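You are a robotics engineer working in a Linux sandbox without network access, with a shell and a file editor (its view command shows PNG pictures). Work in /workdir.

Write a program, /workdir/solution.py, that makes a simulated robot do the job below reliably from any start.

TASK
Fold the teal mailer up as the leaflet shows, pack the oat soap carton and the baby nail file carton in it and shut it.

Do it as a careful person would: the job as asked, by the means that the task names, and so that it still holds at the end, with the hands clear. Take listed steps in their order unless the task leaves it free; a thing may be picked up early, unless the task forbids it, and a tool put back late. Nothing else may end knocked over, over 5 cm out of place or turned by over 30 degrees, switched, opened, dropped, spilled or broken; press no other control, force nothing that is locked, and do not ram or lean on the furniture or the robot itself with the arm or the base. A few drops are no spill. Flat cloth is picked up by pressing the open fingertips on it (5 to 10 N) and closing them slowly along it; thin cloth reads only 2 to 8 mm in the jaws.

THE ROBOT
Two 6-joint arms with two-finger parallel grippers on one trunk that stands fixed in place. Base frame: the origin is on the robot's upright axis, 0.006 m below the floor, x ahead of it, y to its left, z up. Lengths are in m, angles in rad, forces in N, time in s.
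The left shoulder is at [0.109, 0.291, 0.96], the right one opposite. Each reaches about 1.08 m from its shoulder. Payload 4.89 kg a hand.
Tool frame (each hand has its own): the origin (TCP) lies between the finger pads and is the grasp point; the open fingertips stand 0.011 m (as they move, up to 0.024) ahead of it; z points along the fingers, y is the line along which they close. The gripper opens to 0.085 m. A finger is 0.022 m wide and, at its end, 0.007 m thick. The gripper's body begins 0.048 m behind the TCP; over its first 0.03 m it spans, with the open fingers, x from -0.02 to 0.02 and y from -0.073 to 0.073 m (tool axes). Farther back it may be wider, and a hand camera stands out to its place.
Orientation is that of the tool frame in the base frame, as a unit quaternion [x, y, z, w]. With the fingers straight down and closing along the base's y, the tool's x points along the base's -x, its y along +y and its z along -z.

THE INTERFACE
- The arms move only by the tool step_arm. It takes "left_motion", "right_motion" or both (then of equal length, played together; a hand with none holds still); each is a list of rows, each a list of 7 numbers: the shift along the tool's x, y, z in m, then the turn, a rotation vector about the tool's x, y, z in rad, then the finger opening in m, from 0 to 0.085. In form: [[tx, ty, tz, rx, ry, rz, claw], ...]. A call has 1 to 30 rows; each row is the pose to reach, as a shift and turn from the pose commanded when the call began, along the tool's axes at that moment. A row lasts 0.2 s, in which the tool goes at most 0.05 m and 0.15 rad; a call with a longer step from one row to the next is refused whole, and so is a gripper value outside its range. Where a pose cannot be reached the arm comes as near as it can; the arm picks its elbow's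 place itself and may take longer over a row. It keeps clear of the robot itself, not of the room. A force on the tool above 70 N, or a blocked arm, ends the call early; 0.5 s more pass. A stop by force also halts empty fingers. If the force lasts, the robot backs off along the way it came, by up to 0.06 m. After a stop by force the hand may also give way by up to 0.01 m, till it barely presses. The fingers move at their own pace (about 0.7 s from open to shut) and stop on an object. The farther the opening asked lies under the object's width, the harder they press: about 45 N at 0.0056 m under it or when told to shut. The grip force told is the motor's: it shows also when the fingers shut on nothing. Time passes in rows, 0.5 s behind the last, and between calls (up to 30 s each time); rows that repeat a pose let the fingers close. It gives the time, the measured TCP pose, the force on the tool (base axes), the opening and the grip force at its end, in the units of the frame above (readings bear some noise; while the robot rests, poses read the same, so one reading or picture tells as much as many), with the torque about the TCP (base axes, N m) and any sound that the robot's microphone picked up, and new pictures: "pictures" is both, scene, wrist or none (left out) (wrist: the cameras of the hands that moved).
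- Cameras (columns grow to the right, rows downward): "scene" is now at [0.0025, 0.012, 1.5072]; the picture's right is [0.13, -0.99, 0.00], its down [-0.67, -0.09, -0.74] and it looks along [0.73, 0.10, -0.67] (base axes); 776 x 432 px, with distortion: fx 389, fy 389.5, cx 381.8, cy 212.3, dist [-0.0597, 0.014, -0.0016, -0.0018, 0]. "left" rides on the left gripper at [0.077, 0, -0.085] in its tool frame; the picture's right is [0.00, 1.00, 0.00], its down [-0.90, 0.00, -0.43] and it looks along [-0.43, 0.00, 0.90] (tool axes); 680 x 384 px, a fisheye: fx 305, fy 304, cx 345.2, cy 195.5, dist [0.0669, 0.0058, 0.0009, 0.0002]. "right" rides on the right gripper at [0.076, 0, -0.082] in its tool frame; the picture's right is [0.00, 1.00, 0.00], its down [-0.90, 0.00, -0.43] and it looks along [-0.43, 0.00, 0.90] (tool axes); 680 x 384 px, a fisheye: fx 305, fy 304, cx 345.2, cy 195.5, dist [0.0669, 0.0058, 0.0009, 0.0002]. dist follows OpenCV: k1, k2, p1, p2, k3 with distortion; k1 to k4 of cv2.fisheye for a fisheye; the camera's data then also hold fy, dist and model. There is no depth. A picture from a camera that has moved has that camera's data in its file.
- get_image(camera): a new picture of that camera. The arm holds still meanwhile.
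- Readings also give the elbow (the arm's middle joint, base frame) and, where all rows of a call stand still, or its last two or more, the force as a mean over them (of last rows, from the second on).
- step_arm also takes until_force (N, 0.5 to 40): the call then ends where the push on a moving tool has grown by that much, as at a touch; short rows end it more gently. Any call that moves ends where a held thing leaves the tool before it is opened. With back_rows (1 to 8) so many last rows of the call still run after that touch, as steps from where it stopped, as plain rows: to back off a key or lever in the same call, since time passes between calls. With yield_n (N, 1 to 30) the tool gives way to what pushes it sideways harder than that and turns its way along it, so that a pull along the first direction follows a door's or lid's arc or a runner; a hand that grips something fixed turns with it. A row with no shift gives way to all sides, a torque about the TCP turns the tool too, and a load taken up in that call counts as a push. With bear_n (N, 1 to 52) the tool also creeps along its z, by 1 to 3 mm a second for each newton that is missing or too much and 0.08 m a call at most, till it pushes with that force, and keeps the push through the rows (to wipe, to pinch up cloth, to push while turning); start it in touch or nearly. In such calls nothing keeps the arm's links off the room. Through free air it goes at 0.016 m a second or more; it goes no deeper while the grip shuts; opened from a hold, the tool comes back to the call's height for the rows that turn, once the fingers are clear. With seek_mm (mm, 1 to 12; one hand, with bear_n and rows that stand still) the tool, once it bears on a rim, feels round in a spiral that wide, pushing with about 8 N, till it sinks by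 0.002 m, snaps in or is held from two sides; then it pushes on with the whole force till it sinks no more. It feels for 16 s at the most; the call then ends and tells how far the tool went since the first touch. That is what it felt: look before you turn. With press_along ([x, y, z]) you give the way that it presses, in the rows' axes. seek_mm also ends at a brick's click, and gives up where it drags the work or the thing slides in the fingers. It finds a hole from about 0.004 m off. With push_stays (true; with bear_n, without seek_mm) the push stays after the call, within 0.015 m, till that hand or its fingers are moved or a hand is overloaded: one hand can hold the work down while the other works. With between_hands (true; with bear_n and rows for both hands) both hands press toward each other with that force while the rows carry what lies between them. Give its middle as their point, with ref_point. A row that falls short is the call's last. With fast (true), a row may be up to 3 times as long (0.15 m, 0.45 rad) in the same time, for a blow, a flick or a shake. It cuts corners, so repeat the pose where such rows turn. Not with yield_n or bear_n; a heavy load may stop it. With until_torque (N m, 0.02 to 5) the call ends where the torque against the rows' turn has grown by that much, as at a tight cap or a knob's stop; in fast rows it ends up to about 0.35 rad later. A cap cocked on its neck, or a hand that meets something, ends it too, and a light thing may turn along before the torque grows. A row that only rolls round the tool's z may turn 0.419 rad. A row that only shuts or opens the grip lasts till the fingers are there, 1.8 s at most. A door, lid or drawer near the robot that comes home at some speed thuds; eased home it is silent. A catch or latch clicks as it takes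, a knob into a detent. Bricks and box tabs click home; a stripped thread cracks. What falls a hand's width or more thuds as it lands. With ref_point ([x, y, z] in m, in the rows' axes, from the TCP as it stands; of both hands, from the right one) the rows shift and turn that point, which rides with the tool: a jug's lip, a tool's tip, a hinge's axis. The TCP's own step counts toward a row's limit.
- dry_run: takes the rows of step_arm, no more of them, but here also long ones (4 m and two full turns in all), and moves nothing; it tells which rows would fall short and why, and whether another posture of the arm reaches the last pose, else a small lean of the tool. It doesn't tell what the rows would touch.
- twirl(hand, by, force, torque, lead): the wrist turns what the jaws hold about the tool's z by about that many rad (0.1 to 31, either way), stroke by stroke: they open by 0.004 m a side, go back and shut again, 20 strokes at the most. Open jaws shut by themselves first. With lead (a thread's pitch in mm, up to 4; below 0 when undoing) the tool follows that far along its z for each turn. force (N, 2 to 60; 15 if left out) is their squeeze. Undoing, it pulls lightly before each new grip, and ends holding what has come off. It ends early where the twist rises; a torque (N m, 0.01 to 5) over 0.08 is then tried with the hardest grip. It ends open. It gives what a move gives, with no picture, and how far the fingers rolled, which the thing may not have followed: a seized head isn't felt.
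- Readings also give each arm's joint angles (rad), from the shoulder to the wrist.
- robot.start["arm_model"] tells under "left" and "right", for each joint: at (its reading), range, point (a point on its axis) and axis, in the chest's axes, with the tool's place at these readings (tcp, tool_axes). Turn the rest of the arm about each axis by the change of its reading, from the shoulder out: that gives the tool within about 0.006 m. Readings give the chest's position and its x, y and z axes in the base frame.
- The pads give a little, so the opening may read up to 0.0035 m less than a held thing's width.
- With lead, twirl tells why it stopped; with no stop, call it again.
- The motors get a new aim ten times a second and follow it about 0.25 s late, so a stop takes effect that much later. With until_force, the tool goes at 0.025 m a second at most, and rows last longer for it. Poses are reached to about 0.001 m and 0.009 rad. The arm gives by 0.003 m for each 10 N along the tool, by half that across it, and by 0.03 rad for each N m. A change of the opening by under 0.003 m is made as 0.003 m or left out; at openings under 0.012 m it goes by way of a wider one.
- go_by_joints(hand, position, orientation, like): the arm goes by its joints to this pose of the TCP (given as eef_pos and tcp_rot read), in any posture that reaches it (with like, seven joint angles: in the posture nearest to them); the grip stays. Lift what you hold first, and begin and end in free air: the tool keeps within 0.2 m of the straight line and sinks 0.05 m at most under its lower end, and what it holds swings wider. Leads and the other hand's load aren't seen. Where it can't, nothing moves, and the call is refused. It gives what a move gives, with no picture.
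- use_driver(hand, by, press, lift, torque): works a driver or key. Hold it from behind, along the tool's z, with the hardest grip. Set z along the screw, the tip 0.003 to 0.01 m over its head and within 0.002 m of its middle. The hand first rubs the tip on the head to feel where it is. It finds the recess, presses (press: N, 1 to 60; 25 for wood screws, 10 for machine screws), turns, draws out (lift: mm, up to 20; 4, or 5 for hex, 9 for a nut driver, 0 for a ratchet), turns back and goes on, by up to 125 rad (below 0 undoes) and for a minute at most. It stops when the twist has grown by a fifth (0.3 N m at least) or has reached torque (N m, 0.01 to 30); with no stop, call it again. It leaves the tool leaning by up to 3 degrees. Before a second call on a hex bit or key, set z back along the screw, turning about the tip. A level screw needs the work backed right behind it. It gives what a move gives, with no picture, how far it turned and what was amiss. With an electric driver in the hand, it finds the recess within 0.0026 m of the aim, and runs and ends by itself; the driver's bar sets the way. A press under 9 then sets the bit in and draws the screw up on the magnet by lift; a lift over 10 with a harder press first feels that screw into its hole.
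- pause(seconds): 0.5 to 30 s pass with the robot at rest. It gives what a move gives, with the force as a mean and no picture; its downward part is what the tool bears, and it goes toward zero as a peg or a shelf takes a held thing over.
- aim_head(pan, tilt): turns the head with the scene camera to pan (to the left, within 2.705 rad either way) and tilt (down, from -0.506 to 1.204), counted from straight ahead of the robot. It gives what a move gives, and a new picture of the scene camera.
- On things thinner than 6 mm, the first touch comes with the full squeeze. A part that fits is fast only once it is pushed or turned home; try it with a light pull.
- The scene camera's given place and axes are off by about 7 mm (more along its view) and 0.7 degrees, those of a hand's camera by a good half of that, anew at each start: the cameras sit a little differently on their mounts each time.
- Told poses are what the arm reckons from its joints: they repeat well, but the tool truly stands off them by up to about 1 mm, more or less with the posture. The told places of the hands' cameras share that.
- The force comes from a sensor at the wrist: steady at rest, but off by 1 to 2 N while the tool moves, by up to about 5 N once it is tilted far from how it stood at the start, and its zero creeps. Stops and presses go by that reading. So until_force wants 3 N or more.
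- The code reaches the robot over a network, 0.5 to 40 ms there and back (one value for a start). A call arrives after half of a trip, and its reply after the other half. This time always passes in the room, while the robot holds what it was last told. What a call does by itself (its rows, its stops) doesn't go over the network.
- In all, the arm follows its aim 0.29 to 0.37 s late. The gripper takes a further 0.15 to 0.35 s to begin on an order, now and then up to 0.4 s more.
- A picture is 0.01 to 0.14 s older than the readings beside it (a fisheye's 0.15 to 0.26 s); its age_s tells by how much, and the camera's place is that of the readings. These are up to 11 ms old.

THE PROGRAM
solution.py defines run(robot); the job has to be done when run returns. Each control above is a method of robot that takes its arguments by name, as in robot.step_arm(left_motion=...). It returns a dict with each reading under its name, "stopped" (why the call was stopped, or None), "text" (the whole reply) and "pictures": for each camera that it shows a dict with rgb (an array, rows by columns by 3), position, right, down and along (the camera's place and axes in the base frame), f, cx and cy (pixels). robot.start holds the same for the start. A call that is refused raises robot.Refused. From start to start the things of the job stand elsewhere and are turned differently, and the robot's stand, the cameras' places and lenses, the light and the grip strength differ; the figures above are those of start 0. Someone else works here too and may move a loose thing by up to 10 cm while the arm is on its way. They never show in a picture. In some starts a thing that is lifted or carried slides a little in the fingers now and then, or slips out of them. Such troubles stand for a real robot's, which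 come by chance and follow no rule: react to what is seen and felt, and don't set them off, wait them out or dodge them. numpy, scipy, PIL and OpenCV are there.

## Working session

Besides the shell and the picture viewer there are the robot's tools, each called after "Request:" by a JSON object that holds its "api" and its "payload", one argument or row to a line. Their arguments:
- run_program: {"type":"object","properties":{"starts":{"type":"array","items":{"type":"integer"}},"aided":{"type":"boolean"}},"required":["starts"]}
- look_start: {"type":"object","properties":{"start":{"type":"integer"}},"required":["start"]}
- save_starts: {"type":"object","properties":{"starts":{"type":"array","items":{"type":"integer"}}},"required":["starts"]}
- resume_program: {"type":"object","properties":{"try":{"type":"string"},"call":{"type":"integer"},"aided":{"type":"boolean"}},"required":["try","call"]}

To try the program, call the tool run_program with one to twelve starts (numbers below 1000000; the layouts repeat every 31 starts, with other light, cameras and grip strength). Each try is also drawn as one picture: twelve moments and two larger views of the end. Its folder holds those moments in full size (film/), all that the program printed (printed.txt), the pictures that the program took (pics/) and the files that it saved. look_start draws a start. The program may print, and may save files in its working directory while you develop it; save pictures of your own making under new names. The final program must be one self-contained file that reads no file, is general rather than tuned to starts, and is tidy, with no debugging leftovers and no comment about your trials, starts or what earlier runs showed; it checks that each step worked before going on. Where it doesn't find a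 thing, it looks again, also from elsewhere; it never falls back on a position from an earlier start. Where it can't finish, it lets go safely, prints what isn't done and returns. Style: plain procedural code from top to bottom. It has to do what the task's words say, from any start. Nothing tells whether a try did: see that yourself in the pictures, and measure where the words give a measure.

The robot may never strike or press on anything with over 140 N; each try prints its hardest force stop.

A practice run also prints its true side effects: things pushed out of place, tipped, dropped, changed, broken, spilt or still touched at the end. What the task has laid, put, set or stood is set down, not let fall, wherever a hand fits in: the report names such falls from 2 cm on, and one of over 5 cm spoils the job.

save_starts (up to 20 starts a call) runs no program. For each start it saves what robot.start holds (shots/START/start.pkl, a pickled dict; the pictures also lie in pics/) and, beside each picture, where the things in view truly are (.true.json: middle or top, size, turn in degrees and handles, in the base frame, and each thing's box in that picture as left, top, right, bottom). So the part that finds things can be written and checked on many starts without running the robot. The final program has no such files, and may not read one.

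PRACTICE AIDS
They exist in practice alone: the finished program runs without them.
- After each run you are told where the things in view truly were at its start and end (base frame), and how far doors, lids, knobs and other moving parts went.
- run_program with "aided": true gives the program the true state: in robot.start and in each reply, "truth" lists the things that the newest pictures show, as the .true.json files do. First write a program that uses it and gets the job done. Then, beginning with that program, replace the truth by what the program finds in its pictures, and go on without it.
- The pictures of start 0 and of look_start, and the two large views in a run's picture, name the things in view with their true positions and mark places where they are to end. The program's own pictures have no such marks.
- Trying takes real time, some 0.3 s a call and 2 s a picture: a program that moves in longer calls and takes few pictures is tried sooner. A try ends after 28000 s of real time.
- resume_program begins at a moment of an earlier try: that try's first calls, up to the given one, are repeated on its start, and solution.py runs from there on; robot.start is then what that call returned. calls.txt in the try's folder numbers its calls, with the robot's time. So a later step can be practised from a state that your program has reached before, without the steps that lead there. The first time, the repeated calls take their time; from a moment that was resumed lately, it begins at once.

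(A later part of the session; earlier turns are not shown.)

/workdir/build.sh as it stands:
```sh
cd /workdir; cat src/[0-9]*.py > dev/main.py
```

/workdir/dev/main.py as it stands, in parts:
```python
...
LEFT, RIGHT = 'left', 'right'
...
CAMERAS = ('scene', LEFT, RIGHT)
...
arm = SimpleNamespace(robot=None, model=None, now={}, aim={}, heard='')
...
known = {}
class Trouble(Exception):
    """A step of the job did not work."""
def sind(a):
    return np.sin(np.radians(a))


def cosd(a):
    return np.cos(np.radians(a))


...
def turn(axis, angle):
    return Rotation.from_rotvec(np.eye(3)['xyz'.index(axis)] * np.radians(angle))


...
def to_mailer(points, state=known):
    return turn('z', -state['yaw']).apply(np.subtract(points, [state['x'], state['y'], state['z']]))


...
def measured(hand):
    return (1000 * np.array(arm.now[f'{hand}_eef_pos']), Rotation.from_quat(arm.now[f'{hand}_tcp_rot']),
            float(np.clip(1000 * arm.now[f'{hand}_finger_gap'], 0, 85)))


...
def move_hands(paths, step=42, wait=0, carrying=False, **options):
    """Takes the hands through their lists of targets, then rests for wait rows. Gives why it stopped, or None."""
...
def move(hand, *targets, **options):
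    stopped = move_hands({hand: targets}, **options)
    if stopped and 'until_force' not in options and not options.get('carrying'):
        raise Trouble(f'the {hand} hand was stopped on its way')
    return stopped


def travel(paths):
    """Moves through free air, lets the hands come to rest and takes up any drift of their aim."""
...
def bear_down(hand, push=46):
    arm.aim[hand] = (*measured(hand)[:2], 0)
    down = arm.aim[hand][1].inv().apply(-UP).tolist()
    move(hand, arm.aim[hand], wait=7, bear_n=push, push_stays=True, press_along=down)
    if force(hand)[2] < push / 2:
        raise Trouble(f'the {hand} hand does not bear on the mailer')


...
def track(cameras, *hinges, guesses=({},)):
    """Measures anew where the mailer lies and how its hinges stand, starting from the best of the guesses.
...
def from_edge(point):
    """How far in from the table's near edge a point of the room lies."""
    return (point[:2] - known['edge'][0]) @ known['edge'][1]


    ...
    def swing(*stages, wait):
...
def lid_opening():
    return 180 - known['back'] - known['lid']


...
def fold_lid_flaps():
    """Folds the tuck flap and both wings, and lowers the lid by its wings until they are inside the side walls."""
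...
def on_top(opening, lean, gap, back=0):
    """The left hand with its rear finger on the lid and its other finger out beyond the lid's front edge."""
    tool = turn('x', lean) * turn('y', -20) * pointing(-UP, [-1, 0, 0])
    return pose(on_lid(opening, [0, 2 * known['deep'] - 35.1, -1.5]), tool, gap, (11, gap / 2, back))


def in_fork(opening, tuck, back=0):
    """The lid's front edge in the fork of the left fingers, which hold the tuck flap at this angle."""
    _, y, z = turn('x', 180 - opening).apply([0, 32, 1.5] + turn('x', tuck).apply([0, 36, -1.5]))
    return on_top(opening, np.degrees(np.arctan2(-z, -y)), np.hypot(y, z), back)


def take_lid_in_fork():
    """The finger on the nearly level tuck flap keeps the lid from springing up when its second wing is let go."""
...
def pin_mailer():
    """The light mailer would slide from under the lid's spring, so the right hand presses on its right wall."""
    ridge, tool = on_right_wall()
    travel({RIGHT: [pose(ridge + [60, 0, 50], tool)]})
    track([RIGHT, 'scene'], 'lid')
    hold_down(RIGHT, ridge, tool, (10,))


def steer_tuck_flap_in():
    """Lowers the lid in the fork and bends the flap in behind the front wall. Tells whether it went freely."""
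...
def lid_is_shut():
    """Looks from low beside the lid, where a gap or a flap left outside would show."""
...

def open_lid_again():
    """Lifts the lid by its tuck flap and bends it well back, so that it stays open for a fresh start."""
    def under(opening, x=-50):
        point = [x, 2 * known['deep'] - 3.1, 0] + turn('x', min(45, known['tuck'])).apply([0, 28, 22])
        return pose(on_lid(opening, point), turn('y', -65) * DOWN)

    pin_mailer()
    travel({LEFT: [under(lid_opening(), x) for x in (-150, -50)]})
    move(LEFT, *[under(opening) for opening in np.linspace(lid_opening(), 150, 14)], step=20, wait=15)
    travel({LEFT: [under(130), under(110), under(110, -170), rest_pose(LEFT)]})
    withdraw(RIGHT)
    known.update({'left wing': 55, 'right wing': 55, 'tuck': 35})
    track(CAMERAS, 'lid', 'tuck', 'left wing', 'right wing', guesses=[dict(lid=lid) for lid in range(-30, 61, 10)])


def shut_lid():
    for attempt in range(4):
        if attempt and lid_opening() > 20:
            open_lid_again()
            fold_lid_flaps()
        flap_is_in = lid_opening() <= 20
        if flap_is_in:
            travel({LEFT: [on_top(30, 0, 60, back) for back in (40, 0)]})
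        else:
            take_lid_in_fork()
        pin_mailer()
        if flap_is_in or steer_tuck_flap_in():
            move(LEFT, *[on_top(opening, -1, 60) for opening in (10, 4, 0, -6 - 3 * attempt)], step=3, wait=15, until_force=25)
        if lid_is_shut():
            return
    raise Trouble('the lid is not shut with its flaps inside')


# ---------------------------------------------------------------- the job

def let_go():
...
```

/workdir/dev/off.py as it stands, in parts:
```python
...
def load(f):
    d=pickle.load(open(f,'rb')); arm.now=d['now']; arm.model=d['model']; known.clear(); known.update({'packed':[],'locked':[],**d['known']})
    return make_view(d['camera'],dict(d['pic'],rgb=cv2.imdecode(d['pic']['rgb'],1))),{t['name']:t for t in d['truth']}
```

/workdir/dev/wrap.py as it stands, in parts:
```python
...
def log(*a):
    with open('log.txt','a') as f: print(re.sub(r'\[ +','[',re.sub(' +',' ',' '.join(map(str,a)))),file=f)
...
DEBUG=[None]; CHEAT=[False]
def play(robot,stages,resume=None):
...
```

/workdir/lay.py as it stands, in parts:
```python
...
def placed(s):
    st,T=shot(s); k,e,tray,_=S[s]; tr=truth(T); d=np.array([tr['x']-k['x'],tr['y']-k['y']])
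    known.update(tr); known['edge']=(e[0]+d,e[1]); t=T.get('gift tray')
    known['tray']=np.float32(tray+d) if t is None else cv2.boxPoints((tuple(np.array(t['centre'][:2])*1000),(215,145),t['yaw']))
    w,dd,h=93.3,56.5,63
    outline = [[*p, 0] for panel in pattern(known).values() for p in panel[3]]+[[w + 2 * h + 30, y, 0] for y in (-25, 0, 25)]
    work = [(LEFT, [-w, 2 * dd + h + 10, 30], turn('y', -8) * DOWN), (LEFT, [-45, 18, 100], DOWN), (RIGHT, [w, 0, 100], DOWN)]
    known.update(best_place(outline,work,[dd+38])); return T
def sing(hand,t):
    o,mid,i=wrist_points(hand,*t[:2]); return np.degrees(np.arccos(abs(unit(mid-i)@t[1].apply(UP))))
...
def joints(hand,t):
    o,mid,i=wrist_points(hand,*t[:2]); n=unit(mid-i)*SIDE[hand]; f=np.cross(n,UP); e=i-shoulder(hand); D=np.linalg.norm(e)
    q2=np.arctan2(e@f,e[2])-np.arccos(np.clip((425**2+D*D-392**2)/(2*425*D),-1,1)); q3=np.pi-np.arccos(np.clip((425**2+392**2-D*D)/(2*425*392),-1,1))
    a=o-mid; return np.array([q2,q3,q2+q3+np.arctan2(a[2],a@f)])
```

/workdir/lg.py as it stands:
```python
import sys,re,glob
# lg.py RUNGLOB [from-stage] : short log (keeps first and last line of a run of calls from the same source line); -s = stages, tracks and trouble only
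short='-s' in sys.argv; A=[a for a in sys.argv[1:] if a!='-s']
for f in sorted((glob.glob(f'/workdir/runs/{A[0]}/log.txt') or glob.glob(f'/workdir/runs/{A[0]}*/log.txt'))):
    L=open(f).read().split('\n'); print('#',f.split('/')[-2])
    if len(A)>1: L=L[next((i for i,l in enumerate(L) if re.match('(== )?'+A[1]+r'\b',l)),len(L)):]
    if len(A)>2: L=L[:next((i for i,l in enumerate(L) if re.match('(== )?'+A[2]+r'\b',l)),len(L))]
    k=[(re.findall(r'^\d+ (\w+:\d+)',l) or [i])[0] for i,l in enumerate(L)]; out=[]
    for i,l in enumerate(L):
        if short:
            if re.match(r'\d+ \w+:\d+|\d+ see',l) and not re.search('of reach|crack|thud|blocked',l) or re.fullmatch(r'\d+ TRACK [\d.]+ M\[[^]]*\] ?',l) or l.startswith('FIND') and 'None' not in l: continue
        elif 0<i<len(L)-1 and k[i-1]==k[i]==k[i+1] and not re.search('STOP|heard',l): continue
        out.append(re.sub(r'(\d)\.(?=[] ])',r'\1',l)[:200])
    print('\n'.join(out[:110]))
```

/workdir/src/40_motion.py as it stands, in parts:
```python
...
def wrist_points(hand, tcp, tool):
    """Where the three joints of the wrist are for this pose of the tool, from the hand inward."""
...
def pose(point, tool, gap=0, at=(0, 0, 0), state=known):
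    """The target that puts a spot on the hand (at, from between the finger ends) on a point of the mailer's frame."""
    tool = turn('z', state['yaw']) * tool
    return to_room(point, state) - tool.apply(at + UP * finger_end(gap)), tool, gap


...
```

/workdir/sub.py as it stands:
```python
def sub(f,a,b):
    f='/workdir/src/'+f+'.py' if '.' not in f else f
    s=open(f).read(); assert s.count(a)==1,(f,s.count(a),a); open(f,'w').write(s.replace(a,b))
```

```bash
cd /workdir; cat > t11.py <<'E'
from lay import *
def carry(wall, lid, wing=53, along=52, depth=22, twist=0):
    w,d,h=known['wide'],known['deep'],known['high']
    spot = [11.6 - w - depth * cosd(wing), along, depth * sind(wing)]
    point = [0, d, 1.5] + turn('x', wall).apply([0, h, 0]) + turn('x', lid).apply(spot)
    return pose(point, turn('x', lid) * turn('y', wing - 90) *turn('x',twist)* DOWN, 0)
if __name__=='__main__':
    v,T=load('runs/074_start160/v061.pkl')
    print(arm.now['left_joint angles'],arm.model['left']['range'])
    np.set_printoptions(precision=2)
    for a in np.linspace((66,-4),(135,63),12):
        t=carry(*a); o,mid,i=wrist_points(LEFT,*t[:2]); print(a.round(),joints(LEFT,t),round(sing(LEFT,t)),*[to_mailer(p).round() for p in (o,mid,i)])
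    for s in range(31):
        placed(s); t=carry(135,63); o,mid,i=wrist_points(LEFT,*t[:2]); print(s,joints(LEFT,t),round(sing(LEFT,t)),to_mailer(i).round(),round(from_edge(i)),round(from_edge(mid)))
E
python3 t11.py; python3 -c "
import pickle
for n in ('063','064','065'): print(pickle.load(open(f'runs/073_start160/v{n}.pkl','rb'))['now']['left_joint angles'])
print(pickle.load(open(f'runs/073_start160/v063.pkl','rb'))['now']['text'])"
```

```text
[-0.485, 0.545, 0.0, 1.789, 2.112, 0.958, -0.279] [[-2.96706, 2.96706], [-1.65806, 1.95477], [0.0, 0.0], [0.03491, 2.86234], [-1.15192, 4.76475], [-2.96706, 2.96706], [-3.05433, 3.05433]]
[66. -4.] [0.55 1.78 2.11] 55 [-255.  150.  285.] [-234.   55.  307.] [-358.   28.  307.]
[72.  2.] [0.49 1.88 2.24] 54 [-255.  119.  293.] [-233.   23.  306.] [-356.   -6.  306.]
[79.  8.] [0.44 1.98 2.39] 52 [-255.   88.  298.] [-231.   -9.  302.] [-355.  -39.  302.]
[85. 14.] [0.41 2.08 2.54] 51 [-255.   56.  300.] [-230.  -41.  295.] [-353.  -73.  295.]
[91. 20.] [0.38 2.17 2.69] 49 [-255.   24.  298.] [-228.  -71.  284.] [-351. -105.  284.]
[97. 26.] [0.37 2.26 2.86] 47 [-255.   -7.  293.] [-227. -101.  270.] [-349. -137.  270.]
[104.  33.] [0.37 2.35 3.04] 45 [-255.  -38.  284.] [-226. -128.  253.] [-347. -167.  253.]
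[110.  39.] [0.4  2.43 3.24] 43 [-255.  -68.  273.] [-225. -154.  233.] [-345. -196.  233.]
[116.  45.] [0.46 2.5  3.46] 40 [-255.  -96.  258.] [-224. -178.  210.] [-343. -223.  210.]
[122.  51.] [0.56 2.55 3.71] 38 [-255. -123.  240.] [-223. -199.  184.] [-341. -247.  184.]
[129.  57.] [0.68 2.59 3.97] 35 [-255. -147.  220.] [-223. -217.  156.] [-339. -269.  156.]
[135.  63.] [0.84 2.61 4.25] 31 [-255. -169.  197.] [-224. -232.  125.] [-338. -288.  125.]
0 [0.84 2.07 3.84] 37 [-356. -267.  117.] -120 -97
1 [0.95 1.82 3.85] 50 [-379. -225.  109.] -181 -155
2 [0.81 2.15 3.83] 34 [-348. -276.  120.] -182 -134
3 [0.89 2.12 4.11] 53 [-382. -215.  108.] -120 -120
4 [0.83 2.34 4.  ] 32 [-342. -284.  123.] -189 -136
5 [0.78 2.57 4.06] 29 [-326. -299.  132.] -181 -125
6 [0.86 2.01 3.91] 45 [-372. -241.  111.] -196 -158
7 [0.84 2.27 4.14] 45 [-373. -239.  111.] -144 -125
8 [0.83 2.42 4.14] 35 [-351. -274.  119.] -179 -133
9 [0.82 2.25 3.97] 36 [-352. -272.  118.] -177 -133
10 [0.85 2.03 3.8 ] 36 [-354. -269.  118.] -123 -97
11 [0.9  2.   3.96] 48 [-376. -230.  109.] -186 -156
12 [0.91 1.92 3.9 ] 48 [-377. -229.  109.] -185 -156
13 [0.8  2.22 3.88] 34 [-347. -278.  121.] -159 -118
14 [0.87 2.22 4.18] 51 [-380. -221.  108.] -126 -121
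15 [0.81 2.48 4.16] 34 [-348. -277.  120.] -183 -134
16 [0.84 2.54 4.3 ] 36 [-354. -270.  118.] -176 -133
17 [0.84 2.2  4.13] 51 [-380. -222.  108.] -128 -122
18 [0.83 2.28 3.98] 34 [-348. -278.  120.] -158 -118
19 [0.83 2.36 4.25] 49 [-377. -229.  109.] -134 -123
20 [0.88 2.09 3.97] 42 [-368. -248.  112.] -154 -127
21 [0.85 2.12 4.  ] 44 [-371. -242.  111.] -173 -142
22 [0.9  1.94 3.82] 41 [-364. -254.  114.] -208 -160
23 [0.87 2.1  4.02] 47 [-375. -233.  110.] -164 -141
24 [0.87 2.2  4.09] 45 [-371. -241.  111.] -147 -126
25 [0.87 2.36 4.25] 44 [-371. -243.  111.] -148 -126
26 [0.89 2.09 4.07] 51 [-380. -221.  108.] -127 -121
27 [0.88 2.   4.02] 63 [-387. -185.  105.] -91 -115
28 [0.87 2.1  4.01] 45 [-373. -239.  111.] -144 -125
29 [0.8  2.3  3.97] 34 [-348. -277.  120.] -183 -134
30 [0.79 2.24 3.67] 27 [-318. -306.  137.] -164 -110
[-0.738, 0.763, 0.0, 2.627, 4.124, 0.541, -0.408]
[-0.738, 0.763, 0.0, 2.627, 4.124, 0.541, -0.408]
[-0.738, 0.763, 0.0, 2.627, 4.124, 0.541, -0.408]
time_s: 102.1
left_eef_pos: [0.5529, 0.407, 0.8612]
left_tcp_rot: [0.041, 0.83, -0.216, 0.512]
left_force: [5.5, -0.2, 5.4]
left_mean force: [-12.97, 15.13, 32.86]
left_torque: [-0.43, -0.17, -0.11]
left_finger_gap: 0.0033
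left_finger_force: 75.9
left_joint angles: [-0.738, 0.763, 0.0, 2.627, 4.124, 0.541, -0.408]
left_elbow: [0.2821, 0.6129, 1.2669]
right_eef_pos: [0.5528, 0.2847, 0.7755]
right_tcp_rot: [-0.409, 0.872, 0.115, 0.243]
right_force: [-1.8, -0.8, 4.6]
right_mean force: [-11.04, -5.24, 45.06]
right_torque: [-0.15, -0.03, -0.07]
right_finger_gap: 0.0
right_finger_force: 63.9
right_joint angles: [0.791, 0.972, 0.0, 1.353, 2.869, 1.525, -0.072]
right_elbow: [0.3022, -0.1649, 1.1999]
left joints allow a turn about the tool's z of: [2.618, -3.316]
chest position: [0.0, 0.0004, 0.96]
chest axes: [[1.0, 0.0, 0.0], [0.0, 1.0, -0.0003], [0.0, 0.0003, 1.0]]
head pan, tilt: [0.267, 0.833]
stops so far: 1, the hardest at 70 N
stopped in row 14 (right hand): the force on the tool passed its limit at 70 N (the readings are from after the stop); the commanded pose is now the measured one
```

```bash
cd /workdir; python3 - <<'E'
from sub import sub
sub('60_fold','''        path = [carry(*angles) for leg in zip(stages, stages[1:]) for angles in np.linspace(*leg, 12)]
        overloaded = move_hands({LEFT: path}, wait=wait)
        if overloaded:
            reached = np.argmin([np.linalg.norm(tcp - measured(LEFT)[0]) for tcp, *_ in path])
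            bear_down(RIGHT, 36)
            move(LEFT, *path[reached:], step=4, wait=wait)
        known.update(back=stages[-1][0], lid=stages[-1][1] - stages[-1][0])
''','''        way = [angles for leg in zip(stages, stages[1:]) for angles in np.linspace(*leg, rows)]
        if move_hands({LEFT: [carry(*angles) for angles in way]}, wait=wait):
            way = way[np.argmin([np.linalg.norm(carry(*angles)[0] - measured(LEFT)[0]) for angles in way]):]
            known.update(back=way[0][0], lid=way[0][1] - way[0][0])
            bear_down(RIGHT, 36)
            track(CAMERAS, 'back', 'lid')
            move(LEFT, *[carry(*angles) for angles in way], step=3, wait=wait)
        known.update(back=way[-1][0], lid=way[-1][1] - way[-1][0])
''')
sub('60_fold','def swing(*stages, wait):','def swing(*stages, wait, rows=12):')
sub('60_fold','''        swing((66, -4), (135, 63), wait=20)''','''        swing((66, -4), (112, 41), (135, 63), wait=16, rows=14)''')
sub('60_fold','''def swing(*stages, wait, rows=12):''','def swing(*stages, wait):')
sub('60_fold','''np.linspace(*leg, rows)''','np.linspace(*leg, 12)')
sub('60_fold',''', wait=16, rows=14)''',', wait=17)')
E
sh build.sh; ls runs/070_start103/v38* runs/070_start103/s3*
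cat > solution.py <<'E'
import sys; sys.path.insert(0,'/workdir/dev')
from wrap import *
from main import *
def prep():
    known.update(pickle.load(open('/workdir/runs/070_start103/v387.pkl','rb'))['known']); arm.aim={h:measured(h) for h in (LEFT,RIGHT)}
    DEBUG[0]='scene'; log('SHUT',lid_is_shut())
def run(robot):
    import glob
    n=int(sorted(glob.glob('/workdir/runs/070_start103/s3*'))[-1][-7:-4])
    play(robot,[('prep',prep),('again',open_lid_again),('flaps',fold_lid_flaps),('home',shut_lid)],('070_start103',n))
E
```

```text
runs/070_start103/s304.pkl
runs/070_start103/s329.pkl
runs/070_start103/v387.pkl
runs/070_start103/v388.pkl
runs/070_start103/v389.pkl
```

Request:
{"api": "resume_program", "payload": {
  "try": "070_start103",
  "call": 385,
  "aided": true
}}

```text
start 103: the program ran to its end; ended at 735 s after 25 calls; force stops 0; side effects: gift box flap is still touched; gift box left dust is still touched; picture: runs/075_start103/film.png
truly, at the start (base frame, m): teal mailer middle [0.776, 0.308, 0.744], turned -67.0 degrees; oat soap carton middle [0.872, -0.063, 0.756], turned -90.0 degrees; teal mailer inside top [0.78, 0.31, 0.746], turned -67.0 degrees; baby nail file carton middle [0.871, -0.167, 0.755], turned -90.0 degrees; teal mailer left front ear middle [0.651, 0.379, 0.744], turned to -0.0 degrees (shut 90.0, open 0.0); teal mailer left outer wall middle [0.726, 0.423, 0.744], turned to 0.0 degrees (shut 90.0, open 0.0); teal mailer left wall top middle [0.712, 0.455, 0.744], turned to -0.0 degrees (shut 90.0, open 0.0); teal mailer front wall middle [0.696, 0.273, 0.744], turned to -0.0 degrees (shut 90.0, open 0.0); teal mailer left inner wall middle [0.699, 0.486, 0.744], turned to -0.0 degrees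 (shut 90.0, open 0.0); teal mailer left back ear middle [0.81, 0.448, 0.744], turned to 0.0 degrees (shut 90.0, open 0.0); teal mailer back wall middle [0.857, 0.343, 0.744], turned to -0.0 degrees (shut 90.0, open 0.0); teal mailer right front ear middle [0.742, 0.168, 0.744], turned to -0.0 degrees (shut 90.0, open 0.0); gift tray middle [0.871, -0.115, 0.747], turned -90.0 degrees; teal mailer right outer wall middle [0.826, 0.194, 0.744], turned to 0.0 degrees (shut 90.0, open 0.0); teal mailer left lid wing middle [0.894, 0.474, 0.744], turned to 0.0 degrees (shut 90.0, open 0.0); teal mailer lid middle [0.936, 0.378, 0.744], turned to -0.0 degrees (shut 90.0, open 0.0)
truly, at the end (base frame, m): teal mailer middle [0.931, 0.253, 0.78], turned -127.0 degrees; oat soap carton middle [0.886, 0.214, 0.768], turned -127.0 degrees; baby nail file carton middle [0.924, 0.244, 0.786], turned -127.0 degrees; teal mailer right wall top middle [0.866, 0.168, 0.803], turned to 92.4 degrees (shut 90.0, open 0.0); teal mailer right outer wall middle [0.872, 0.175, 0.773], turned to 89.6 degrees (shut 90.0, open 0.0); teal mailer right lid wing middle [0.866, 0.169, 0.821], turned to 88.1 degrees (shut 90.0, open 0.0); teal mailer left lid wing middle [0.958, 0.291, 0.884], turned to 88.1 degrees (shut 90.0, open 0.0); teal mailer right inner wall middle [0.876, 0.18, 0.776], turned to 86.9 degrees (shut 90.0, open 0.0); teal mailer left wall top middle [0.967, 0.301, 0.872], turned to 93.9 degrees (shut 90.0, open 0.0); teal mailer left front ear middle [0.95, 0.329, 0.842], turned to 89.5 degrees (shut 90.0, open 0.0); teal mailer left outer wall middle [0.976, 0.313, 0.845], turned to 89.6 degrees (shut 90.0, open 0.0); teal mailer tuck flap middle [0.857, 0.25, 0.895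], turned to 50.7 degrees (shut 90.0, open 0.0); teal mailer lid middle [0.919, 0.216, 0.869], turned to 52.0 degrees (shut 90.0, open 0.0); teal mailer front wall middle [0.879, 0.278, 0.809], turned to 90.6 degrees (shut 90.0, open 0.0); teal mailer back wall middle [0.969, 0.21, 0.809], turned to 89.8 degrees (shut 90.0, open 0.0); gift tray middle [0.871, -0.115, 0.747], turned -90.0 degrees
truly, parts that move: teal mailer left front ear turns from 90 (shut) to 0 (open) degrees: -0 at the start, -0 to 144.1 on the way, 89.5 at the end; teal mailer left outer wall turns from 90 (shut) to 0 (open) degrees: 0 at the start, 0 to 90.5 on the way, 89.6 at the end; teal mailer left wall top turns from 90 (shut) to 0 (open) degrees: -0 at the start, -0.3 to 95.1 on the way, 93.9 at the end; teal mailer front wall turns from 90 (shut) to 0 (open) degrees: -0 at the start, -0 to 130.2 on the way, 90.6 at the end; teal mailer left inner wall turns from 90 (shut) to 0 (open) degrees: -0 at the start, -0 to 140.4 on the way, 85.8 at the end; teal mailer left back ear turns from 90 (shut) to 0 (open) degrees: 0 at the start, 0 to 143.1 on the way, 89.5 at the end; teal mailer back wall turns from 90 (shut) to 0 (open) degrees: -0 at the start, -0 to 126.1 on the way, 89.8 at the end; teal mailer right front ear turns from 90 (shut) to 0 (open) degrees: -0 at the start, -0 to 141.6 on the way, 89.5 at the end
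```

```bash
cd /workdir; cut -c1-230 runs/075_start103/log.txt; ls runs/075_start103/pics | head -50
```

```text
== prep @329 t=704 real=0
330 withdraw:643 l[-200.1 -80. 180.7] F[-0.7 -0.5 0.2] g84.4/0.0 M[-12.4 52.5 1.3 -2.4 0. ] lw=88 lt=94 lfe=90 tuck=46 rw=88 rt=86 rfe=90 lo=90 li=86 ro=90 ri=94 lbe=90
331 withdraw:643 r[200.2 -80.2 179.5] F[-1.4 -0.6 -1. ] g84.4/0.0 
332 lid_is_shut:1474 l[-199.7 19.8 49.6] F[-1.1 -0.3 0.8] g84.4/0.1 front=91 lid=61 back=91
335 TRACK 0.08 M[1.6 -0.5 1.3 -0. 0. ] tuck 91/46
336 lid_is_shut:1478 l[-200.1 -79. 180.7] F[-1.3 -1.1 0.6] g84.4/0.2 
SHUT False
== again @336 t=713 real=11
337 pin_mailer:1455 r[159.4 -0.1 113.4] F[-0.2 -0.1 -0.4] g0.0/28.8 
339 TRACK 0.06 M[1.2 -1.1 1.3 0.5 0. ] tuck 90/46
340 hold_down:623 r[105.1 -0.9 77.5] F[-0.5 0. -0.8] g0.0/28.3 right hand out of reach, : row 2 (row 2: joint 3 at its end (1 is at the shoulder); short by 0.007 m and 0.0 rad) 
341 hold_down:623 r[103.1 -1.3 75.3] F[-0.8 -0. -0.3] g0.0/28.3 right hand out of reach, : row 1 (row 1: joint 3 at its end (1 is at the shoulder); short by 0.004 m and 0.0 rad) 
342 hold_down:623 r[101. -1.1 73.8] F[-0.2 0.1 -0.1] g0.0/28.2 
343 hold_down:624 r[100.1 -1.2 66.4] F[-0.5 -0.6 0.6] g0.0/25.0 STOP 
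344 bear_down:616 r[97.2 1.2 65.4] F[3.4 -5.4 31.4] g0.0/25.0 M[-0.1 0.7 1.3 0.5 0. ]
345 open_lid_again:1489 l[-49.6 -60.4 84.6] F[-1.5 -1.4 0.6] g0.0/28.6 H46 lid=57
346 open_lid_again:1490 l[-49.6 77.2 180.1] F[-1.6 -1.8 1. ] g0.0/27.8 left hand out of reach, : row 11 (row 11: joint 3 at its end (1 is at the shoulder); short by 0.012 m and 0.0 rad) M[-6.3 101.8 40.3 -30.5 25. ] soap[37.2 62.1
347 open_lid_again:1490 l[-49.2 78.5 178.9] F[-1.1 -1.7 0.7] g0.0/28.5 left hand out of reach, : row 1 (row 1: joint 3 at its end (1 is at the shoulder); short by 0.013 m and 0.0 rad) M[-7.2 100.6 39.3 -29.5 24. ]
348 open_lid_again:1490 l[-49.5 80.6 178.6] F[-1.8 -1.5 1. ] g0.0/28.2 left hand out of reach, : row 1 (row 1: joint 3 at its end (1 is at the shoulder); short by 0.012 m and 0.0 rad) M[-7.2 100.6 38.3 -29.5 23. ]
349 open_lid_again:1490 l[-49.1 81.8 177.8] F[-1.8 -1.7 1. ] g0.0/28.3 left hand out of reach, : row 1 (row 1: joint 3 at its end (1 is at the shoulder); short by 0.012 m and 0.017 rad) M[-7.1 99.7 37.3 -29.5 23. ]
350 open_lid_again:1490 l[-48.6 82.3 177.8] F[-2. -1.6 1.2] g0.0/28.0 left hand out of reach, : row 1 (row 1: joint 3 at its end (1 is at the shoulder); short by 0.012 m and 0.017 rad) M[-6.2 100.8 37.3 -29.5 23. ]
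351 open_lid_again:1490 l[-48.3 83.7 177.4] F[-1.9 -1.8 0.8] g0.0/28.0 left hand out of reach, : row 1 (row 1: joint 3 at its end (1 is at the shoulder); short by 0.011 m and 0.017 rad) 
FAILED again Trouble('the left hand was stopped on its way')
353 see file[4.6 95.1 44.8 -29.5 23. ]
354 see M[-5.2 100.9 37.3 -29.5 23. ]
432_scene.json
432_scene.png
433_scene.json
433_scene.png
434_scene.json
434_scene.png
435_scene.json
435_scene.png
436_scene.json
436_scene.png
437_left.json
437_left.png
438_right.json
438_right.png
439_scene.json
439_scene.png
440_scene.json
440_scene.png
441_right.json
441_right.png
442_scene.json
442_scene.png
443_scene.json
443_scene.png
444_scene.json
444_scene.png
445_scene.json
445_scene.png
446_scene.json
446_scene.png
447_scene.json
447_scene.png
448_scene.json
448_scene.png
449_scene.json
449_scene.png
450_scene.json
450_scene.png
451_scene.json
451_scene.png
452_scene.json
452_scene.png
453_scene.json
453_scene.png
454_scene.json
454_scene.png
455_scene.json
455_scene.png
456_left.json
456_left.png
```

```bash
cd /workdir; python3 - <<'E'
import re
s=open('src/80_lid.py').read()
a=s.index('def open_lid_again'); 
s=s[:a]+'''def shut_lid():
    for attempt in range(4):
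        flap_is_in = lid_opening() <= 20
        if flap_is_in:
            travel({LEFT: [on_top(30, 0, 60, back) for back in (40, 0)]})
        elif lid_opening() < 45:
            break
        else:
            if attempt:
                fold_lid_flaps()
            take_lid_in_fork()
        pin_mailer()
        if flap_is_in or steer_tuck_flap_in():
            move(LEFT, *[on_top(opening, -1, 60) for opening in (10, 4, 0, -6 - 3 * attempt)], step=3, wait=15, until_force=25)
        if lid_is_shut():
            return
    raise Trouble('the lid is not shut with its flaps inside')


'''
open('src/80_lid.py','w').write(s)
E
sh build.sh; ls runs/074_start175/s*.pkl; python3 lg.py 074_start175 home | cut -c1-150
cat > solution.py <<'E'
import sys; sys.path.insert(0,'/workdir/dev')
from wrap import *
from main import *
old=m.steer_tuck_flap_in
def once():
    m.steer_tuck_flap_in=old
    for opening, tuck in ((52, 80), (49, 92), (44, 106)):
        move(LEFT, in_fork(min(opening, lid_opening()), tuck), step=5, wait=1)
    return False
def home():
    DEBUG[0]='scene'; m.steer_tuck_flap_in=once; shut_lid()
def run(robot):
    import glob
    n=int(sorted(glob.glob('/workdir/runs/074_start175/s3*'))[-2][-7:-4])
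    play(robot,[('home',home)],('074_start175',n))
E
```

```text
runs/074_start175/s000.pkl
runs/074_start175/s023.pkl
runs/074_start175/s120.pkl
runs/074_start175/s236.pkl
runs/074_start175/s301.pkl
runs/074_start175/s326.pkl
runs/074_start175/s358.pkl
# 074_start175
== home @326 t=579 real=942
327 let_wing_go:1377 l[-120.4 -45.4 108.9] F[2.1 -4.1 1.2] g13.9/0.0 M[-0.3 -1.3 1.8 -0.5 0 ] lw=87
328 take_lid_in_fork:1443 l[-199.8 -80.1 180.3] F[-0.8 0.3 -2 ] g83.5/0.0 
330 TRACK 0.06 M[-1.4 -0.6 1.8 -0.1 0 ]
331 take_lid_in_fork:1446 l[0.6 -7.6 165.8] F[-0.8 1.3 -1.8] g56.8/0.0 
332 take_lid_in_fork:1447 l[10.2 -14.8 139.5] F[-2.7 2.2 1.4] g56.8/1.0 M[-1.1 -1.5 1.8 0.9 0 ] tuck=73
333 let_wing_go:1377 r[120.2 -44 109.8] F[2.1 -3.4 0.7] g13.9/0.1 M[-1.1 -1.5 1.8 1.9 0 ] rw=87
334 pin_mailer:1454 r[159.4 -0.3 113.6] F[0.1 -0.3 0 ] g0.0/56.2 
337 see M[1.4 -1.5 1.8 0.8 0 ]
337 TRACK 0.03 M[1.4 -1.1 1.8 0.5 0 ] rw 94/87
338 hold_down:623 r[98.9 0.5 73.9] F[-0.2 0.2 0 ] g0.0/57.0 
339 hold_down:624 r[99.3 0.2 66.2] F[-0.4 -0.4 1.1] g0.0/60.7 STOP 
340 bear_down:616 r[97.6 0.7 65.4] F[4.6 -6 35.8] g0.0/61.1 M[1.1 -0.2 1.8 0.5 0 ] tuck=69
341 steer_tuck_flap_in:1462 l[11.5 -17 136.8] F[1.5 0.6 0.6] g53.6/0.3 H47 tuck=76 lid=38
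346 steer_tuck_flap_in:1462 l[10 -33.2 87.2] F[-1.3 -3.7 1.7] g37.1/1.2 H45 tuck=113 lid=69
347 steer_tuck_flap_in:1465 l[10.8 -48.1 92.3] F[-1.5 0.8 1.9] g60.0/0.7 H46 tuck=102 lid=73
348 shut_lid:1508 l[10.9 -49.7 67.6] F[-0.8 2 8.5] g60.3/2.5 H45 tuck=88 lid=91
349 lift_off:635 l[10.8 -50.9 83.6] F[-0.4 0.1 -1.4] g60.0/0.0 H45 
350 withdraw:643 l[-200 -79.3 180.4] F[0 1 -2.3] g84.1/0.1 H45 
351 lift_off:635 r[98.8 1 66 ] F[-0.3 1 6.2] g0.0/60.8 M[0.8 0.8 1.8 -0.5 0 ]
352 lift_off:635 r[97.3 -0.3 83 ] F[-0 -0.5 0.1] g0.0/56.5 
353 withdraw:643 r[199.8 -80.2 180.5] F[-1.6 -0.1 -0.1] g84.1/0.1 
354 lid_is_shut:1473 l[-200.3 20.3 49.2] F[-0.1 0.6 -3.2] g84.1/0.1 
357 TRACK 0.05 M[0.9 -0.6 1.8 -0.3 0 ] lid 87/91
358 lid_is_shut:1477 l[-200.5 -80 180.5] F[-0.8 0.6 -2.1] g84.1/0.0 
== END @358 t=636 real=1057
```

Request:
{"api": "resume_program", "payload": {
  "try": "074_start175",
  "call": 326,
  "aided": true
}}

```text
start 175: the program ran to its end; ended at 657 s after 56 calls; force stops 0; side effects: none; picture: runs/076_start175/film.png
truly, at the start (base frame, m): teal mailer middle [0.671, 0.029, 0.734], turned -117.0 degrees; oat soap carton middle [0.669, -0.31, 0.746], turned -96.0 degrees; teal mailer inside top [0.675, 0.027, 0.735], turned -117.0 degrees; baby nail file carton middle [0.659, -0.402, 0.745], turned -96.0 degrees; gift tray middle [0.664, -0.356, 0.738], turned -96.0 degrees; teal mailer front wall middle [0.593, 0.068, 0.734], turned to -0.0 degrees (shut 90.0, open 0.0); teal mailer left front ear middle [0.646, 0.17, 0.734], turned to -0.0 degrees (shut 90.0, open 0.0); teal mailer right front ear middle [0.542, -0.035, 0.734], turned to -0.0 degrees (shut 90.0, open 0.0); teal mailer left outer wall middle [0.728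, 0.14, 0.734], turned to 0.0 degrees (shut 90.0, open 0.0); teal mailer left wall top middle [0.744, 0.171, 0.734], turned to -0.0 degrees (shut 90.0, open 0.0); teal mailer left inner wall middle [0.759, 0.202, 0.734], turned to -0.0 degrees (shut 90.0, open 0.0); teal mailer right outer wall middle [0.615, -0.083, 0.734], turned to 0.0 degrees (shut 90.0, open 0.0); teal mailer right inner wall middle [0.583, -0.144, 0.734], turned to -0.0 degrees (shut 90.0, open 0.0); teal mailer back wall middle [0.75, -0.011, 0.734], turned to -0.0 degrees (shut 90.0, open 0.0); teal mailer left back ear middle [0.801, 0.092, 0.734], turned to 0.0 degrees (shut 90.0, open 0.0); teal mailer right wall top middle [0.599, -0.114, 0.734], turned to -0.0 degrees (shut 90.0, open 0.0)
truly, at the end (base frame, m): teal mailer middle [0.685, 0.059, 0.734], turned -115.0 degrees; oat soap carton middle [0.682, 0.02, 0.745], turned -115.0 degrees; teal mailer inside top [0.689, 0.058, 0.735], turned -115.0 degrees; baby nail file carton middle [0.71, 0.083, 0.744], turned -114.0 degrees; teal mailer left lid wing middle [0.755, 0.135, 0.849], turned to 45.5 degrees (shut 90.0, open 0.0); teal mailer right lid wing middle [0.671, -0.04, 0.849], turned to 54.8 degrees (shut 90.0, open 0.0); teal mailer left wall top middle [0.723, 0.141, 0.797], turned to 81.8 degrees (shut 90.0, open 0.0); teal mailer right wall top middle [0.647, -0.023, 0.797], turned to 91.3 degrees (shut 90.0, open 0.0); teal mailer left outer wall middle [0.724, 0.144, 0.766], turned to 89.6 degrees (shut 90.0, open 0.0); teal mailer left inner wall middle [0.721, 0.138, 0.767], turned to 97.5 degrees (shut 90.0, open 0.0); teal mailer right outer wall middle [0.646, -0.026, 0.766], turned to 89.6 degrees (shut 90.0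, open 0.0); teal mailer right inner wall middle [0.649, -0.019, 0.766], turned to 88.1 degrees (shut 90.0, open 0.0); teal mailer tuck flap middle [0.698, 0.053, 0.917], turned to 56.4 degrees (shut 90.0, open 0.0); teal mailer lid middle [0.728, 0.039, 0.851], turned to 8.2 degrees (shut 90.0, open 0.0); teal mailer front wall middle [0.634, 0.083, 0.765], turned to 89.5 degrees (shut 90.0, open 0.0); teal mailer back wall middle [0.736, 0.036, 0.765], turned to 90.5 degrees (shut 90.0, open 0.0)
truly, parts that move: teal mailer front wall turns from 90 (shut) to 0 (open) degrees: -0 at the start, -0 to 125.7 on the way, 89.5 at the end; teal mailer left front ear turns from 90 (shut) to 0 (open) degrees: -0 at the start, -0 to 144.8 on the way, 89.5 at the end; teal mailer right front ear turns from 90 (shut) to 0 (open) degrees: -0 at the start, -0 to 142.6 on the way, 89.5 at the end; teal mailer left outer wall turns from 90 (shut) to 0 (open) degrees: 0 at the start, 0 to 90.5 on the way, 89.6 at the end; teal mailer left wall top turns from 90 (shut) to 0 (open) degrees: -0 at the start, -0.2 to 83.1 on the way, 81.8 at the end; teal mailer left inner wall turns from 90 (shut) to 0 (open) degrees: -0 at the start, -0 to 140.5 on the way, 97.5 at the end; teal mailer right outer wall turns from 90 (shut) to 0 (open) degrees: 0 at the start, 0 to 90.5 on the way, 89.6 at the end; teal mailer right inner wall turns from 90 (shut) to 0 (open) degrees: -0 at the start, -0 to 139.4 on the way, 88.1 at the end
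```

```bash
cd /workdir; python3 lg.py 076_start175 340 | cut -c1-190
```

```text
# 076_start175
340 bear_down:616 r[97.5 1.1 65.4] F[4.4 -5.9 35.7] g0.0/61.0 M[1 -0.7 1.8 0.8 0 ]
341 once:8 l[11 -16.9 136.9] F[1.6 1.1 0.5] g53.6/0.4 H45 M[0.7 0.3 1.8 0.8 0 ] tuck=76 lid=38
343 once:8 l[10.9 -21.1 121 ] F[1 -1.9 1.6] g44.1/1.2 H45 tuck=102 lid=46
344 withdraw:643 l[-200.1 -80.1 180.8] F[-0.5 1.2 -2.2] g84.1/0.1 H45 M[-1.2 2.8 1.8 -0.2 0 ] soap[35.3 17 14.3 -0.2 0 ] file[-33.1 15.1 13.3 0.8 0 ] rw=82 lid=18 tuck=58 lw=78
345 lift_off:635 r[98.4 1.1 65.9] F[-1.1 0.5 6.5] g0.0/60.4 M[0.4 1.2 1.8 -0.2 0 ]
346 lift_off:635 r[98.1 0.4 82.6] F[0.2 -0.3 0.2] g0.0/56.8 M[-15.2 -2.5 1.8 -3.2 0 ] soap[21.8 9.8 14.3 -3.2 0 ] file[-46.8 12 13.3 -2.2 0 ] rw=63 lid=8 lw=55
347 withdraw:643 r[200.7 -79.8 180.3] F[-1.6 -0.4 -0.6] g84.1/0.0 M[-20.3 -3 1.8 -4.2 0 ] soap[17 8.3 14.3 -4.2 0 ] file[-52.1 12.5 13.3 -3.2 0 ] rw=55
348 lid_is_shut:1474 l[-200 20.7 49.4] F[-0.3 1.2 -3.3] g84.1/0.1 
351 TRACK 0.05 M[0.7 -1.2 1.8 -0.2 0 ] lw 96/55 rw 99/55
352 lid_is_shut:1478 l[-200.5 -79.6 180.2] F[-0.7 0.4 -2 ] g84.1/0.1 
355 TRACK 0.09 M[0.3 -0.9 1.8 -0.1 0 ] lw 100/55 rw 96/55
356 pinch_wing:1363 l[-68.5 -29.4 170.6] F[0.1 -2.5 1.7] g64.1/0.1 
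358 TRACK 0.06 M[1.9 -2.8 1.8 0 0 ] lw 103/55 rw 96/55
359 pinch_wing:1365 l[-74.6 19.1 121.7] F[0.2 -2.8 1.6] g0.0/49.6 M[0.1 1.9 1.8 -3 0 ] soap[37.2 14 14.3 -3 0 ] file[-32.2 16.3 13.3 -2 0 ] lw=46
360 pinch_wing:1369 l[-199.9 -79.8 180.1] F[-0.6 0.6 -1.8] g84.1/0.1 
363 TRACK 0.09 M[0.4 -0.9 1.8 0.1 0 ] lw 113/46 rw 93/55
364 pinch_wing:1363 l[-52.9 -29.1 169 ] F[0.9 -2.1 1.8] g64.1/0.1 
366 TRACK 0.06 M[2.1 -3 1.8 1 0 ] lw 113/46 rw 90/55
367 pinch_wing:1365 l[-69.9 18.8 120 ] F[1.4 -2.6 0.9] g0.0/56.7 M[1.7 -2.1 1.8 1 0 ]
368 pinch_wing:1369 l[-200.2 -80.2 179.4] F[-0.9 1 -1.9] g84.7/0.1 
371 TRACK 0.08 M[0.8 -0.9 1.8 0.2 0 ] lw 110/46 rw 92/55
372 pinch_wing:1363 l[-57.6 -28.8 169.8] F[0.6 -2.6 1.4] g64.7/0.1 
374 TRACK 0.05 M[2.7 -2.2 1.8 1.1 0 ] lw 110/46 rw 89/55
375 pinch_wing:1365 l[-71.8 19.1 121.5] F[0.9 -2 0.8] g0.0/56.9 M[2.2 -1.3 1.8 0.1 0 ]
376 pinch_wing:1369 l[-200.1 -80.2 180.5] F[-0.8 0.2 -1.7] g84.1/0.0 
379 TRACK 0.08 M[1 -0.7 1.8 -0.2 0 ] lw 110/46 rw 91/55
FAILED home Trouble('the left wing could not be pinched')
```

```bash
cd /workdir; python3 - <<'E'
from sub import sub
sub('80_lid','''    known.update({'left wing': 90, 'right wing': 90})
    views = track(CAMERAS, 'lid', guesses=[dict(lid=180 - known['back'] - opening, tuck=tuck)
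                                           for opening in range(0, 91, 10) for tuck in (90, 65, 40)])
''','''    guesses = [{'lid': 180 - known['back'] - opening, 'tuck': tuck, 'left wing': wings, 'right wing': wings}
               for opening, wings in zip(range(0, 91, 10), [90] * 7 + [75, 55, 55]) for tuck in (90, 65, 40)]
    views = track(CAMERAS, 'lid', guesses=guesses)
''')
sub('80_lid','''        track(CAMERAS, 'lid', wing)
''','''        track(CAMERAS, 'lid', wing, guesses=[{wing: angle} for angle in range(1, 92, 15)])
''')
E
sh build.sh
```

```text
(no output)
```

Request:
{"api": "resume_program", "payload": {
  "try": "074_start175",
  "call": 326,
  "aided": true
}}

```text
start 175: the program ran to its end; ended at 711 s after 73 calls; force stops 0; side effects: none; picture: runs/077_start175/film.png
truly, at the start (base frame, m): teal mailer middle [0.671, 0.029, 0.734], turned -117.0 degrees; oat soap carton middle [0.669, -0.31, 0.746], turned -96.0 degrees; teal mailer inside top [0.675, 0.027, 0.735], turned -117.0 degrees; baby nail file carton middle [0.659, -0.402, 0.745], turned -96.0 degrees; gift tray middle [0.664, -0.356, 0.738], turned -96.0 degrees; teal mailer front wall middle [0.593, 0.068, 0.734], turned to -0.0 degrees (shut 90.0, open 0.0); teal mailer left front ear middle [0.646, 0.17, 0.734], turned to -0.0 degrees (shut 90.0, open 0.0); teal mailer right front ear middle [0.542, -0.035, 0.734], turned to -0.0 degrees (shut 90.0, open 0.0); teal mailer left outer wall middle [0.728, 0.14, 0.734], turned to 0.0 degrees (shut 90.0, open 0.0); teal mailer left wall top middle [0.744, 0.171, 0.734], turned to -0.0 degrees (shut 90.0, open 0.0); teal mailer left inner wall middle [0.759, 0.202, 0.734], turned to -0.0 degrees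 (shut 90.0, open 0.0); teal mailer right outer wall middle [0.615, -0.083, 0.734], turned to 0.0 degrees (shut 90.0, open 0.0); teal mailer right inner wall middle [0.583, -0.144, 0.734], turned to -0.0 degrees (shut 90.0, open 0.0); teal mailer back wall middle [0.75, -0.011, 0.734], turned to -0.0 degrees (shut 90.0, open 0.0); teal mailer left back ear middle [0.801, 0.092, 0.734], turned to 0.0 degrees (shut 90.0, open 0.0); teal mailer right wall top middle [0.599, -0.114, 0.734], turned to -0.0 degrees (shut 90.0, open 0.0)
truly, at the end (base frame, m): teal mailer middle [0.681, 0.059, 0.734], turned -110.0 degrees; teal mailer right wall top middle [0.65, -0.025, 0.797], turned to 92.3 degrees (shut 90.0, open 0.0); teal mailer left wall top middle [0.712, 0.144, 0.797], turned to 81.7 degrees (shut 90.0, open 0.0); teal mailer right outer wall middle [0.649, -0.028, 0.766], turned to 89.6 degrees (shut 90.0, open 0.0); teal mailer left outer wall middle [0.713, 0.147, 0.766], turned to 89.6 degrees (shut 90.0, open 0.0); teal mailer right lid wing middle [0.653, -0.019, 0.771], turned to 87.9 degrees (shut 90.0, open 0.0); teal mailer left inner wall middle [0.711, 0.14, 0.767], turned to 97.5 degrees (shut 90.0, open 0.0); teal mailer right inner wall middle [0.651, -0.022, 0.766], turned to 88.1 degrees (shut 90.0, open 0.0); teal mailer lid middle [0.681, 0.059, 0.795], turned to 91.2 degrees (shut 90.0, open 0.0); teal mailer front wall middle [0.628, 0.079, 0.765], turned to 89.2 degrees (shut 90.0, open 0.0); gift tray middle [0.664, -0.356, 0.738], turned -96.0 degrees
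truly, parts that move: teal mailer front wall turns from 90 (shut) to 0 (open) degrees: -0 at the start, -0 to 89.5 on the way, 89.2 at the end; teal mailer left front ear turns from 90 (shut) to 0 (open) degrees: -0 at the start, -0 to 89.5 on the way, 89.5 at the end; teal mailer right front ear turns from 90 (shut) to 0 (open) degrees: -0 at the start, -0 to 89.5 on the way, 89.5 at the end; teal mailer left outer wall turns from 90 (shut) to 0 (open) degrees: 0 at the start, 0 to 89.6 on the way, 89.6 at the end; teal mailer left wall top turns from 90 (shut) to 0 (open) degrees: -0 at the start, -0 to 81.8 on the way, 81.7 at the end; teal mailer left inner wall turns from 90 (shut) to 0 (open) degrees: -0 at the start, -0 to 97.5 on the way, 97.5 at the end; teal mailer right outer wall turns from 90 (shut) to 0 (open) degrees: 0 at the start, 0 to 90.4 on the way, 89.6 at the end; teal mailer right inner wall turns from 90 (shut) to 0 (open) degrees: -0 at the start, -0 to 88.1 on the way, 88.1 at the end
```

```bash
cd /workdir; python3 lg.py 077_start175 348 | cut -c1-170
```

```text
# 077_start175
348 lid_is_shut:1474 l[-200.9 18.7 50.8] F[-0.4 0.9 -3 ] g84.1/0.0 
351 TRACK 0.07 M[1.2 -0.8 1.8 -0.4 0 ]
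352 lid_is_shut:1478 l[-199.7 -80 180.8] F[-1 0.4 -1.9] g84.1/0.0 
355 TRACK 0.11 M[-0 -0.7 1.8 -0.4 0 ]
356 pinch_wing:1363 l[-124.7 -16.6 172.8] F[-0.2 -0.8 0.1] g64.1/0.1 
358 TRACK 0.08 M[-0.9 -2.6 1.8 -0.3 0 ]
359 pinch_wing:1365 l[-99.5 22.6 121.6] F[0.8 -1 0.4] g3.2/65.4 
360 swing_lid:1385 l[-99.1 32.9 126.4] F[-0.8 -0.6 -1.1] g3.2/64.8 M[-1.3 -1.7 1.8 0.7 0 ] lid=-1
361 pinch_wing:1363 r[125.6 -1 181.6] F[0.7 -1.9 -0.4] g64.1/0.0 
363 TRACK 0.07 M[1.5 -1.6 1.8 0.5 0 ] lid 3/-1
364 pinch_wing:1365 r[99.6 33.5 126.3] F[1.9 -2.2 -0.5] g2.9/64.9 M[1.5 -1.6 1.8 -0.5 0 ]
365 swing_lid:1385 l[-79.7 39.1 130.4] F[-1.5 -1.7 -1.2] g2.9/65.4 r[80.3 38.9 130.7] F[2.4 -1.3 0.9] g2.9/65.5 M[-0.2 -5.4 5.8 -0.5 3 ] soap[36 9.2 17.3 -0.5 3 ] file[-3
367 swing_lid:1385 l[-79.8 -3.1 97 ] F[0 -3.7 2.8] g3.2/65.0 r[80 -3.3 97 ] F[3.4 -3.3 6.3] g2.9/64.5 M[-0.1 -0 1.8 -0.5 0 ] lid=36
368 let_wing_go:1378 l[-120.9 -45.6 109.3] F[2.1 -4 1.2] g13.9/0.0 M[-0.4 0.9 1.8 -0.5 0 ] soap[36.1 14.5 14.3 -0.5 0 ] file[-33.8 13 13.3 0.5 0 ] lw=87
369 take_lid_in_fork:1444 l[-199.9 -80.2 180.7] F[-0.5 0.4 -2 ] g84.4/0.0 
371 TRACK 0.06 M[-1.1 -0.6 1.8 0 0 ]
372 take_lid_in_fork:1447 l[0.1 -7.7 165.7] F[-1 0.9 -1.7] g57.7/0.0 
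373 take_lid_in_fork:1448 l[9.6 -14.8 139.7] F[-2.1 1.6 1.2] g57.7/0.3 M[-0.4 -2.5 1.8 1 0 ] tuck=73
374 let_wing_go:1378 r[120.6 -46 109.1] F[2.4 -3.7 0.3] g13.9/0.1 M[-0.8 -1.5 1.8 1 0 ] rw=87
375 pin_mailer:1455 r[159.7 -0.3 113.6] F[0.2 -0.6 -0 ] g0.0/57.2 
378 see M[1.4 -1.2 1.8 0.7 0 ]
378 TRACK 0.04 M[1.3 -0.7 1.8 0.3 0 ] lw 92/87 rw 94/87
379 hold_down:623 r[99 0.4 74 ] F[-0.3 -0.1 -0.1] g0.0/57.1 
380 hold_down:624 r[99.1 0.5 66.2] F[0.2 -0.6 1.1] g0.0/61.0 STOP 
381 bear_down:616 r[97.1 1.6 65.4] F[4.9 -6.8 35.5] g0.0/60.8 M[1 0.3 1.8 0.3 0 ] tuck=70
382 steer_tuck_flap_in:1463 l[10.8 -16.9 136.8] F[1.8 1.1 0.2] g54.5/0.3 H46 M[-0.3 0.9 1.8 0.3 0 ] tuck=75
387 steer_tuck_flap_in:1463 l[9.9 -33.2 87.7] F[-0.4 -4.1 1.8] g37.1/0.9 H46 tuck=112 lid=68
388 steer_tuck_flap_in:1466 l[9.7 -48.4 92 ] F[-1.2 3.3 0 ] g60.3/0.7 H46 tuck=102 lid=73
389 shut_lid:1495 l[9.9 -47.8 66.2] F[1.5 4.3 14.8] g61.2/5.9 H46 tuck=88 lid=91
390 lift_off:635 l[10.1 -50.4 78.3] F[-0.5 0.3 -1.4] g60.3/0.0 H46 
391 withdraw:643 l[-200.7 -79.9 180.5] F[-0.7 0.6 -1.9] g84.4/0.1 H45 
392 lift_off:635 r[98.1 1.6 66 ] F[0.5 0.4 7.6] g0.0/60.9 M[1 0.3 1.8 0.3 0 ]
393 lift_off:635 r[97.9 0.4 81.8] F[-0.2 -0.6 -0.1] g0.0/56.6 
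394 withdraw:643 r[199.2 -79.9 180.1] F[-1 -1.1 -0.5] g84.4/0.0 
395 lid_is_shut:1474 l[-200.5 19.9 50.8] F[-0.7 0.5 -2.9] g84.4/0.1 
398 TRACK 0.05 M[1.1 0.2 1.8 0.2 0 ]
399 lid_is_shut:1478 l[-199.9 -79.7 180.2] F[-0.8 0.1 -1.9] g84.4/0.0 
== END @399 t=712 real=274
```

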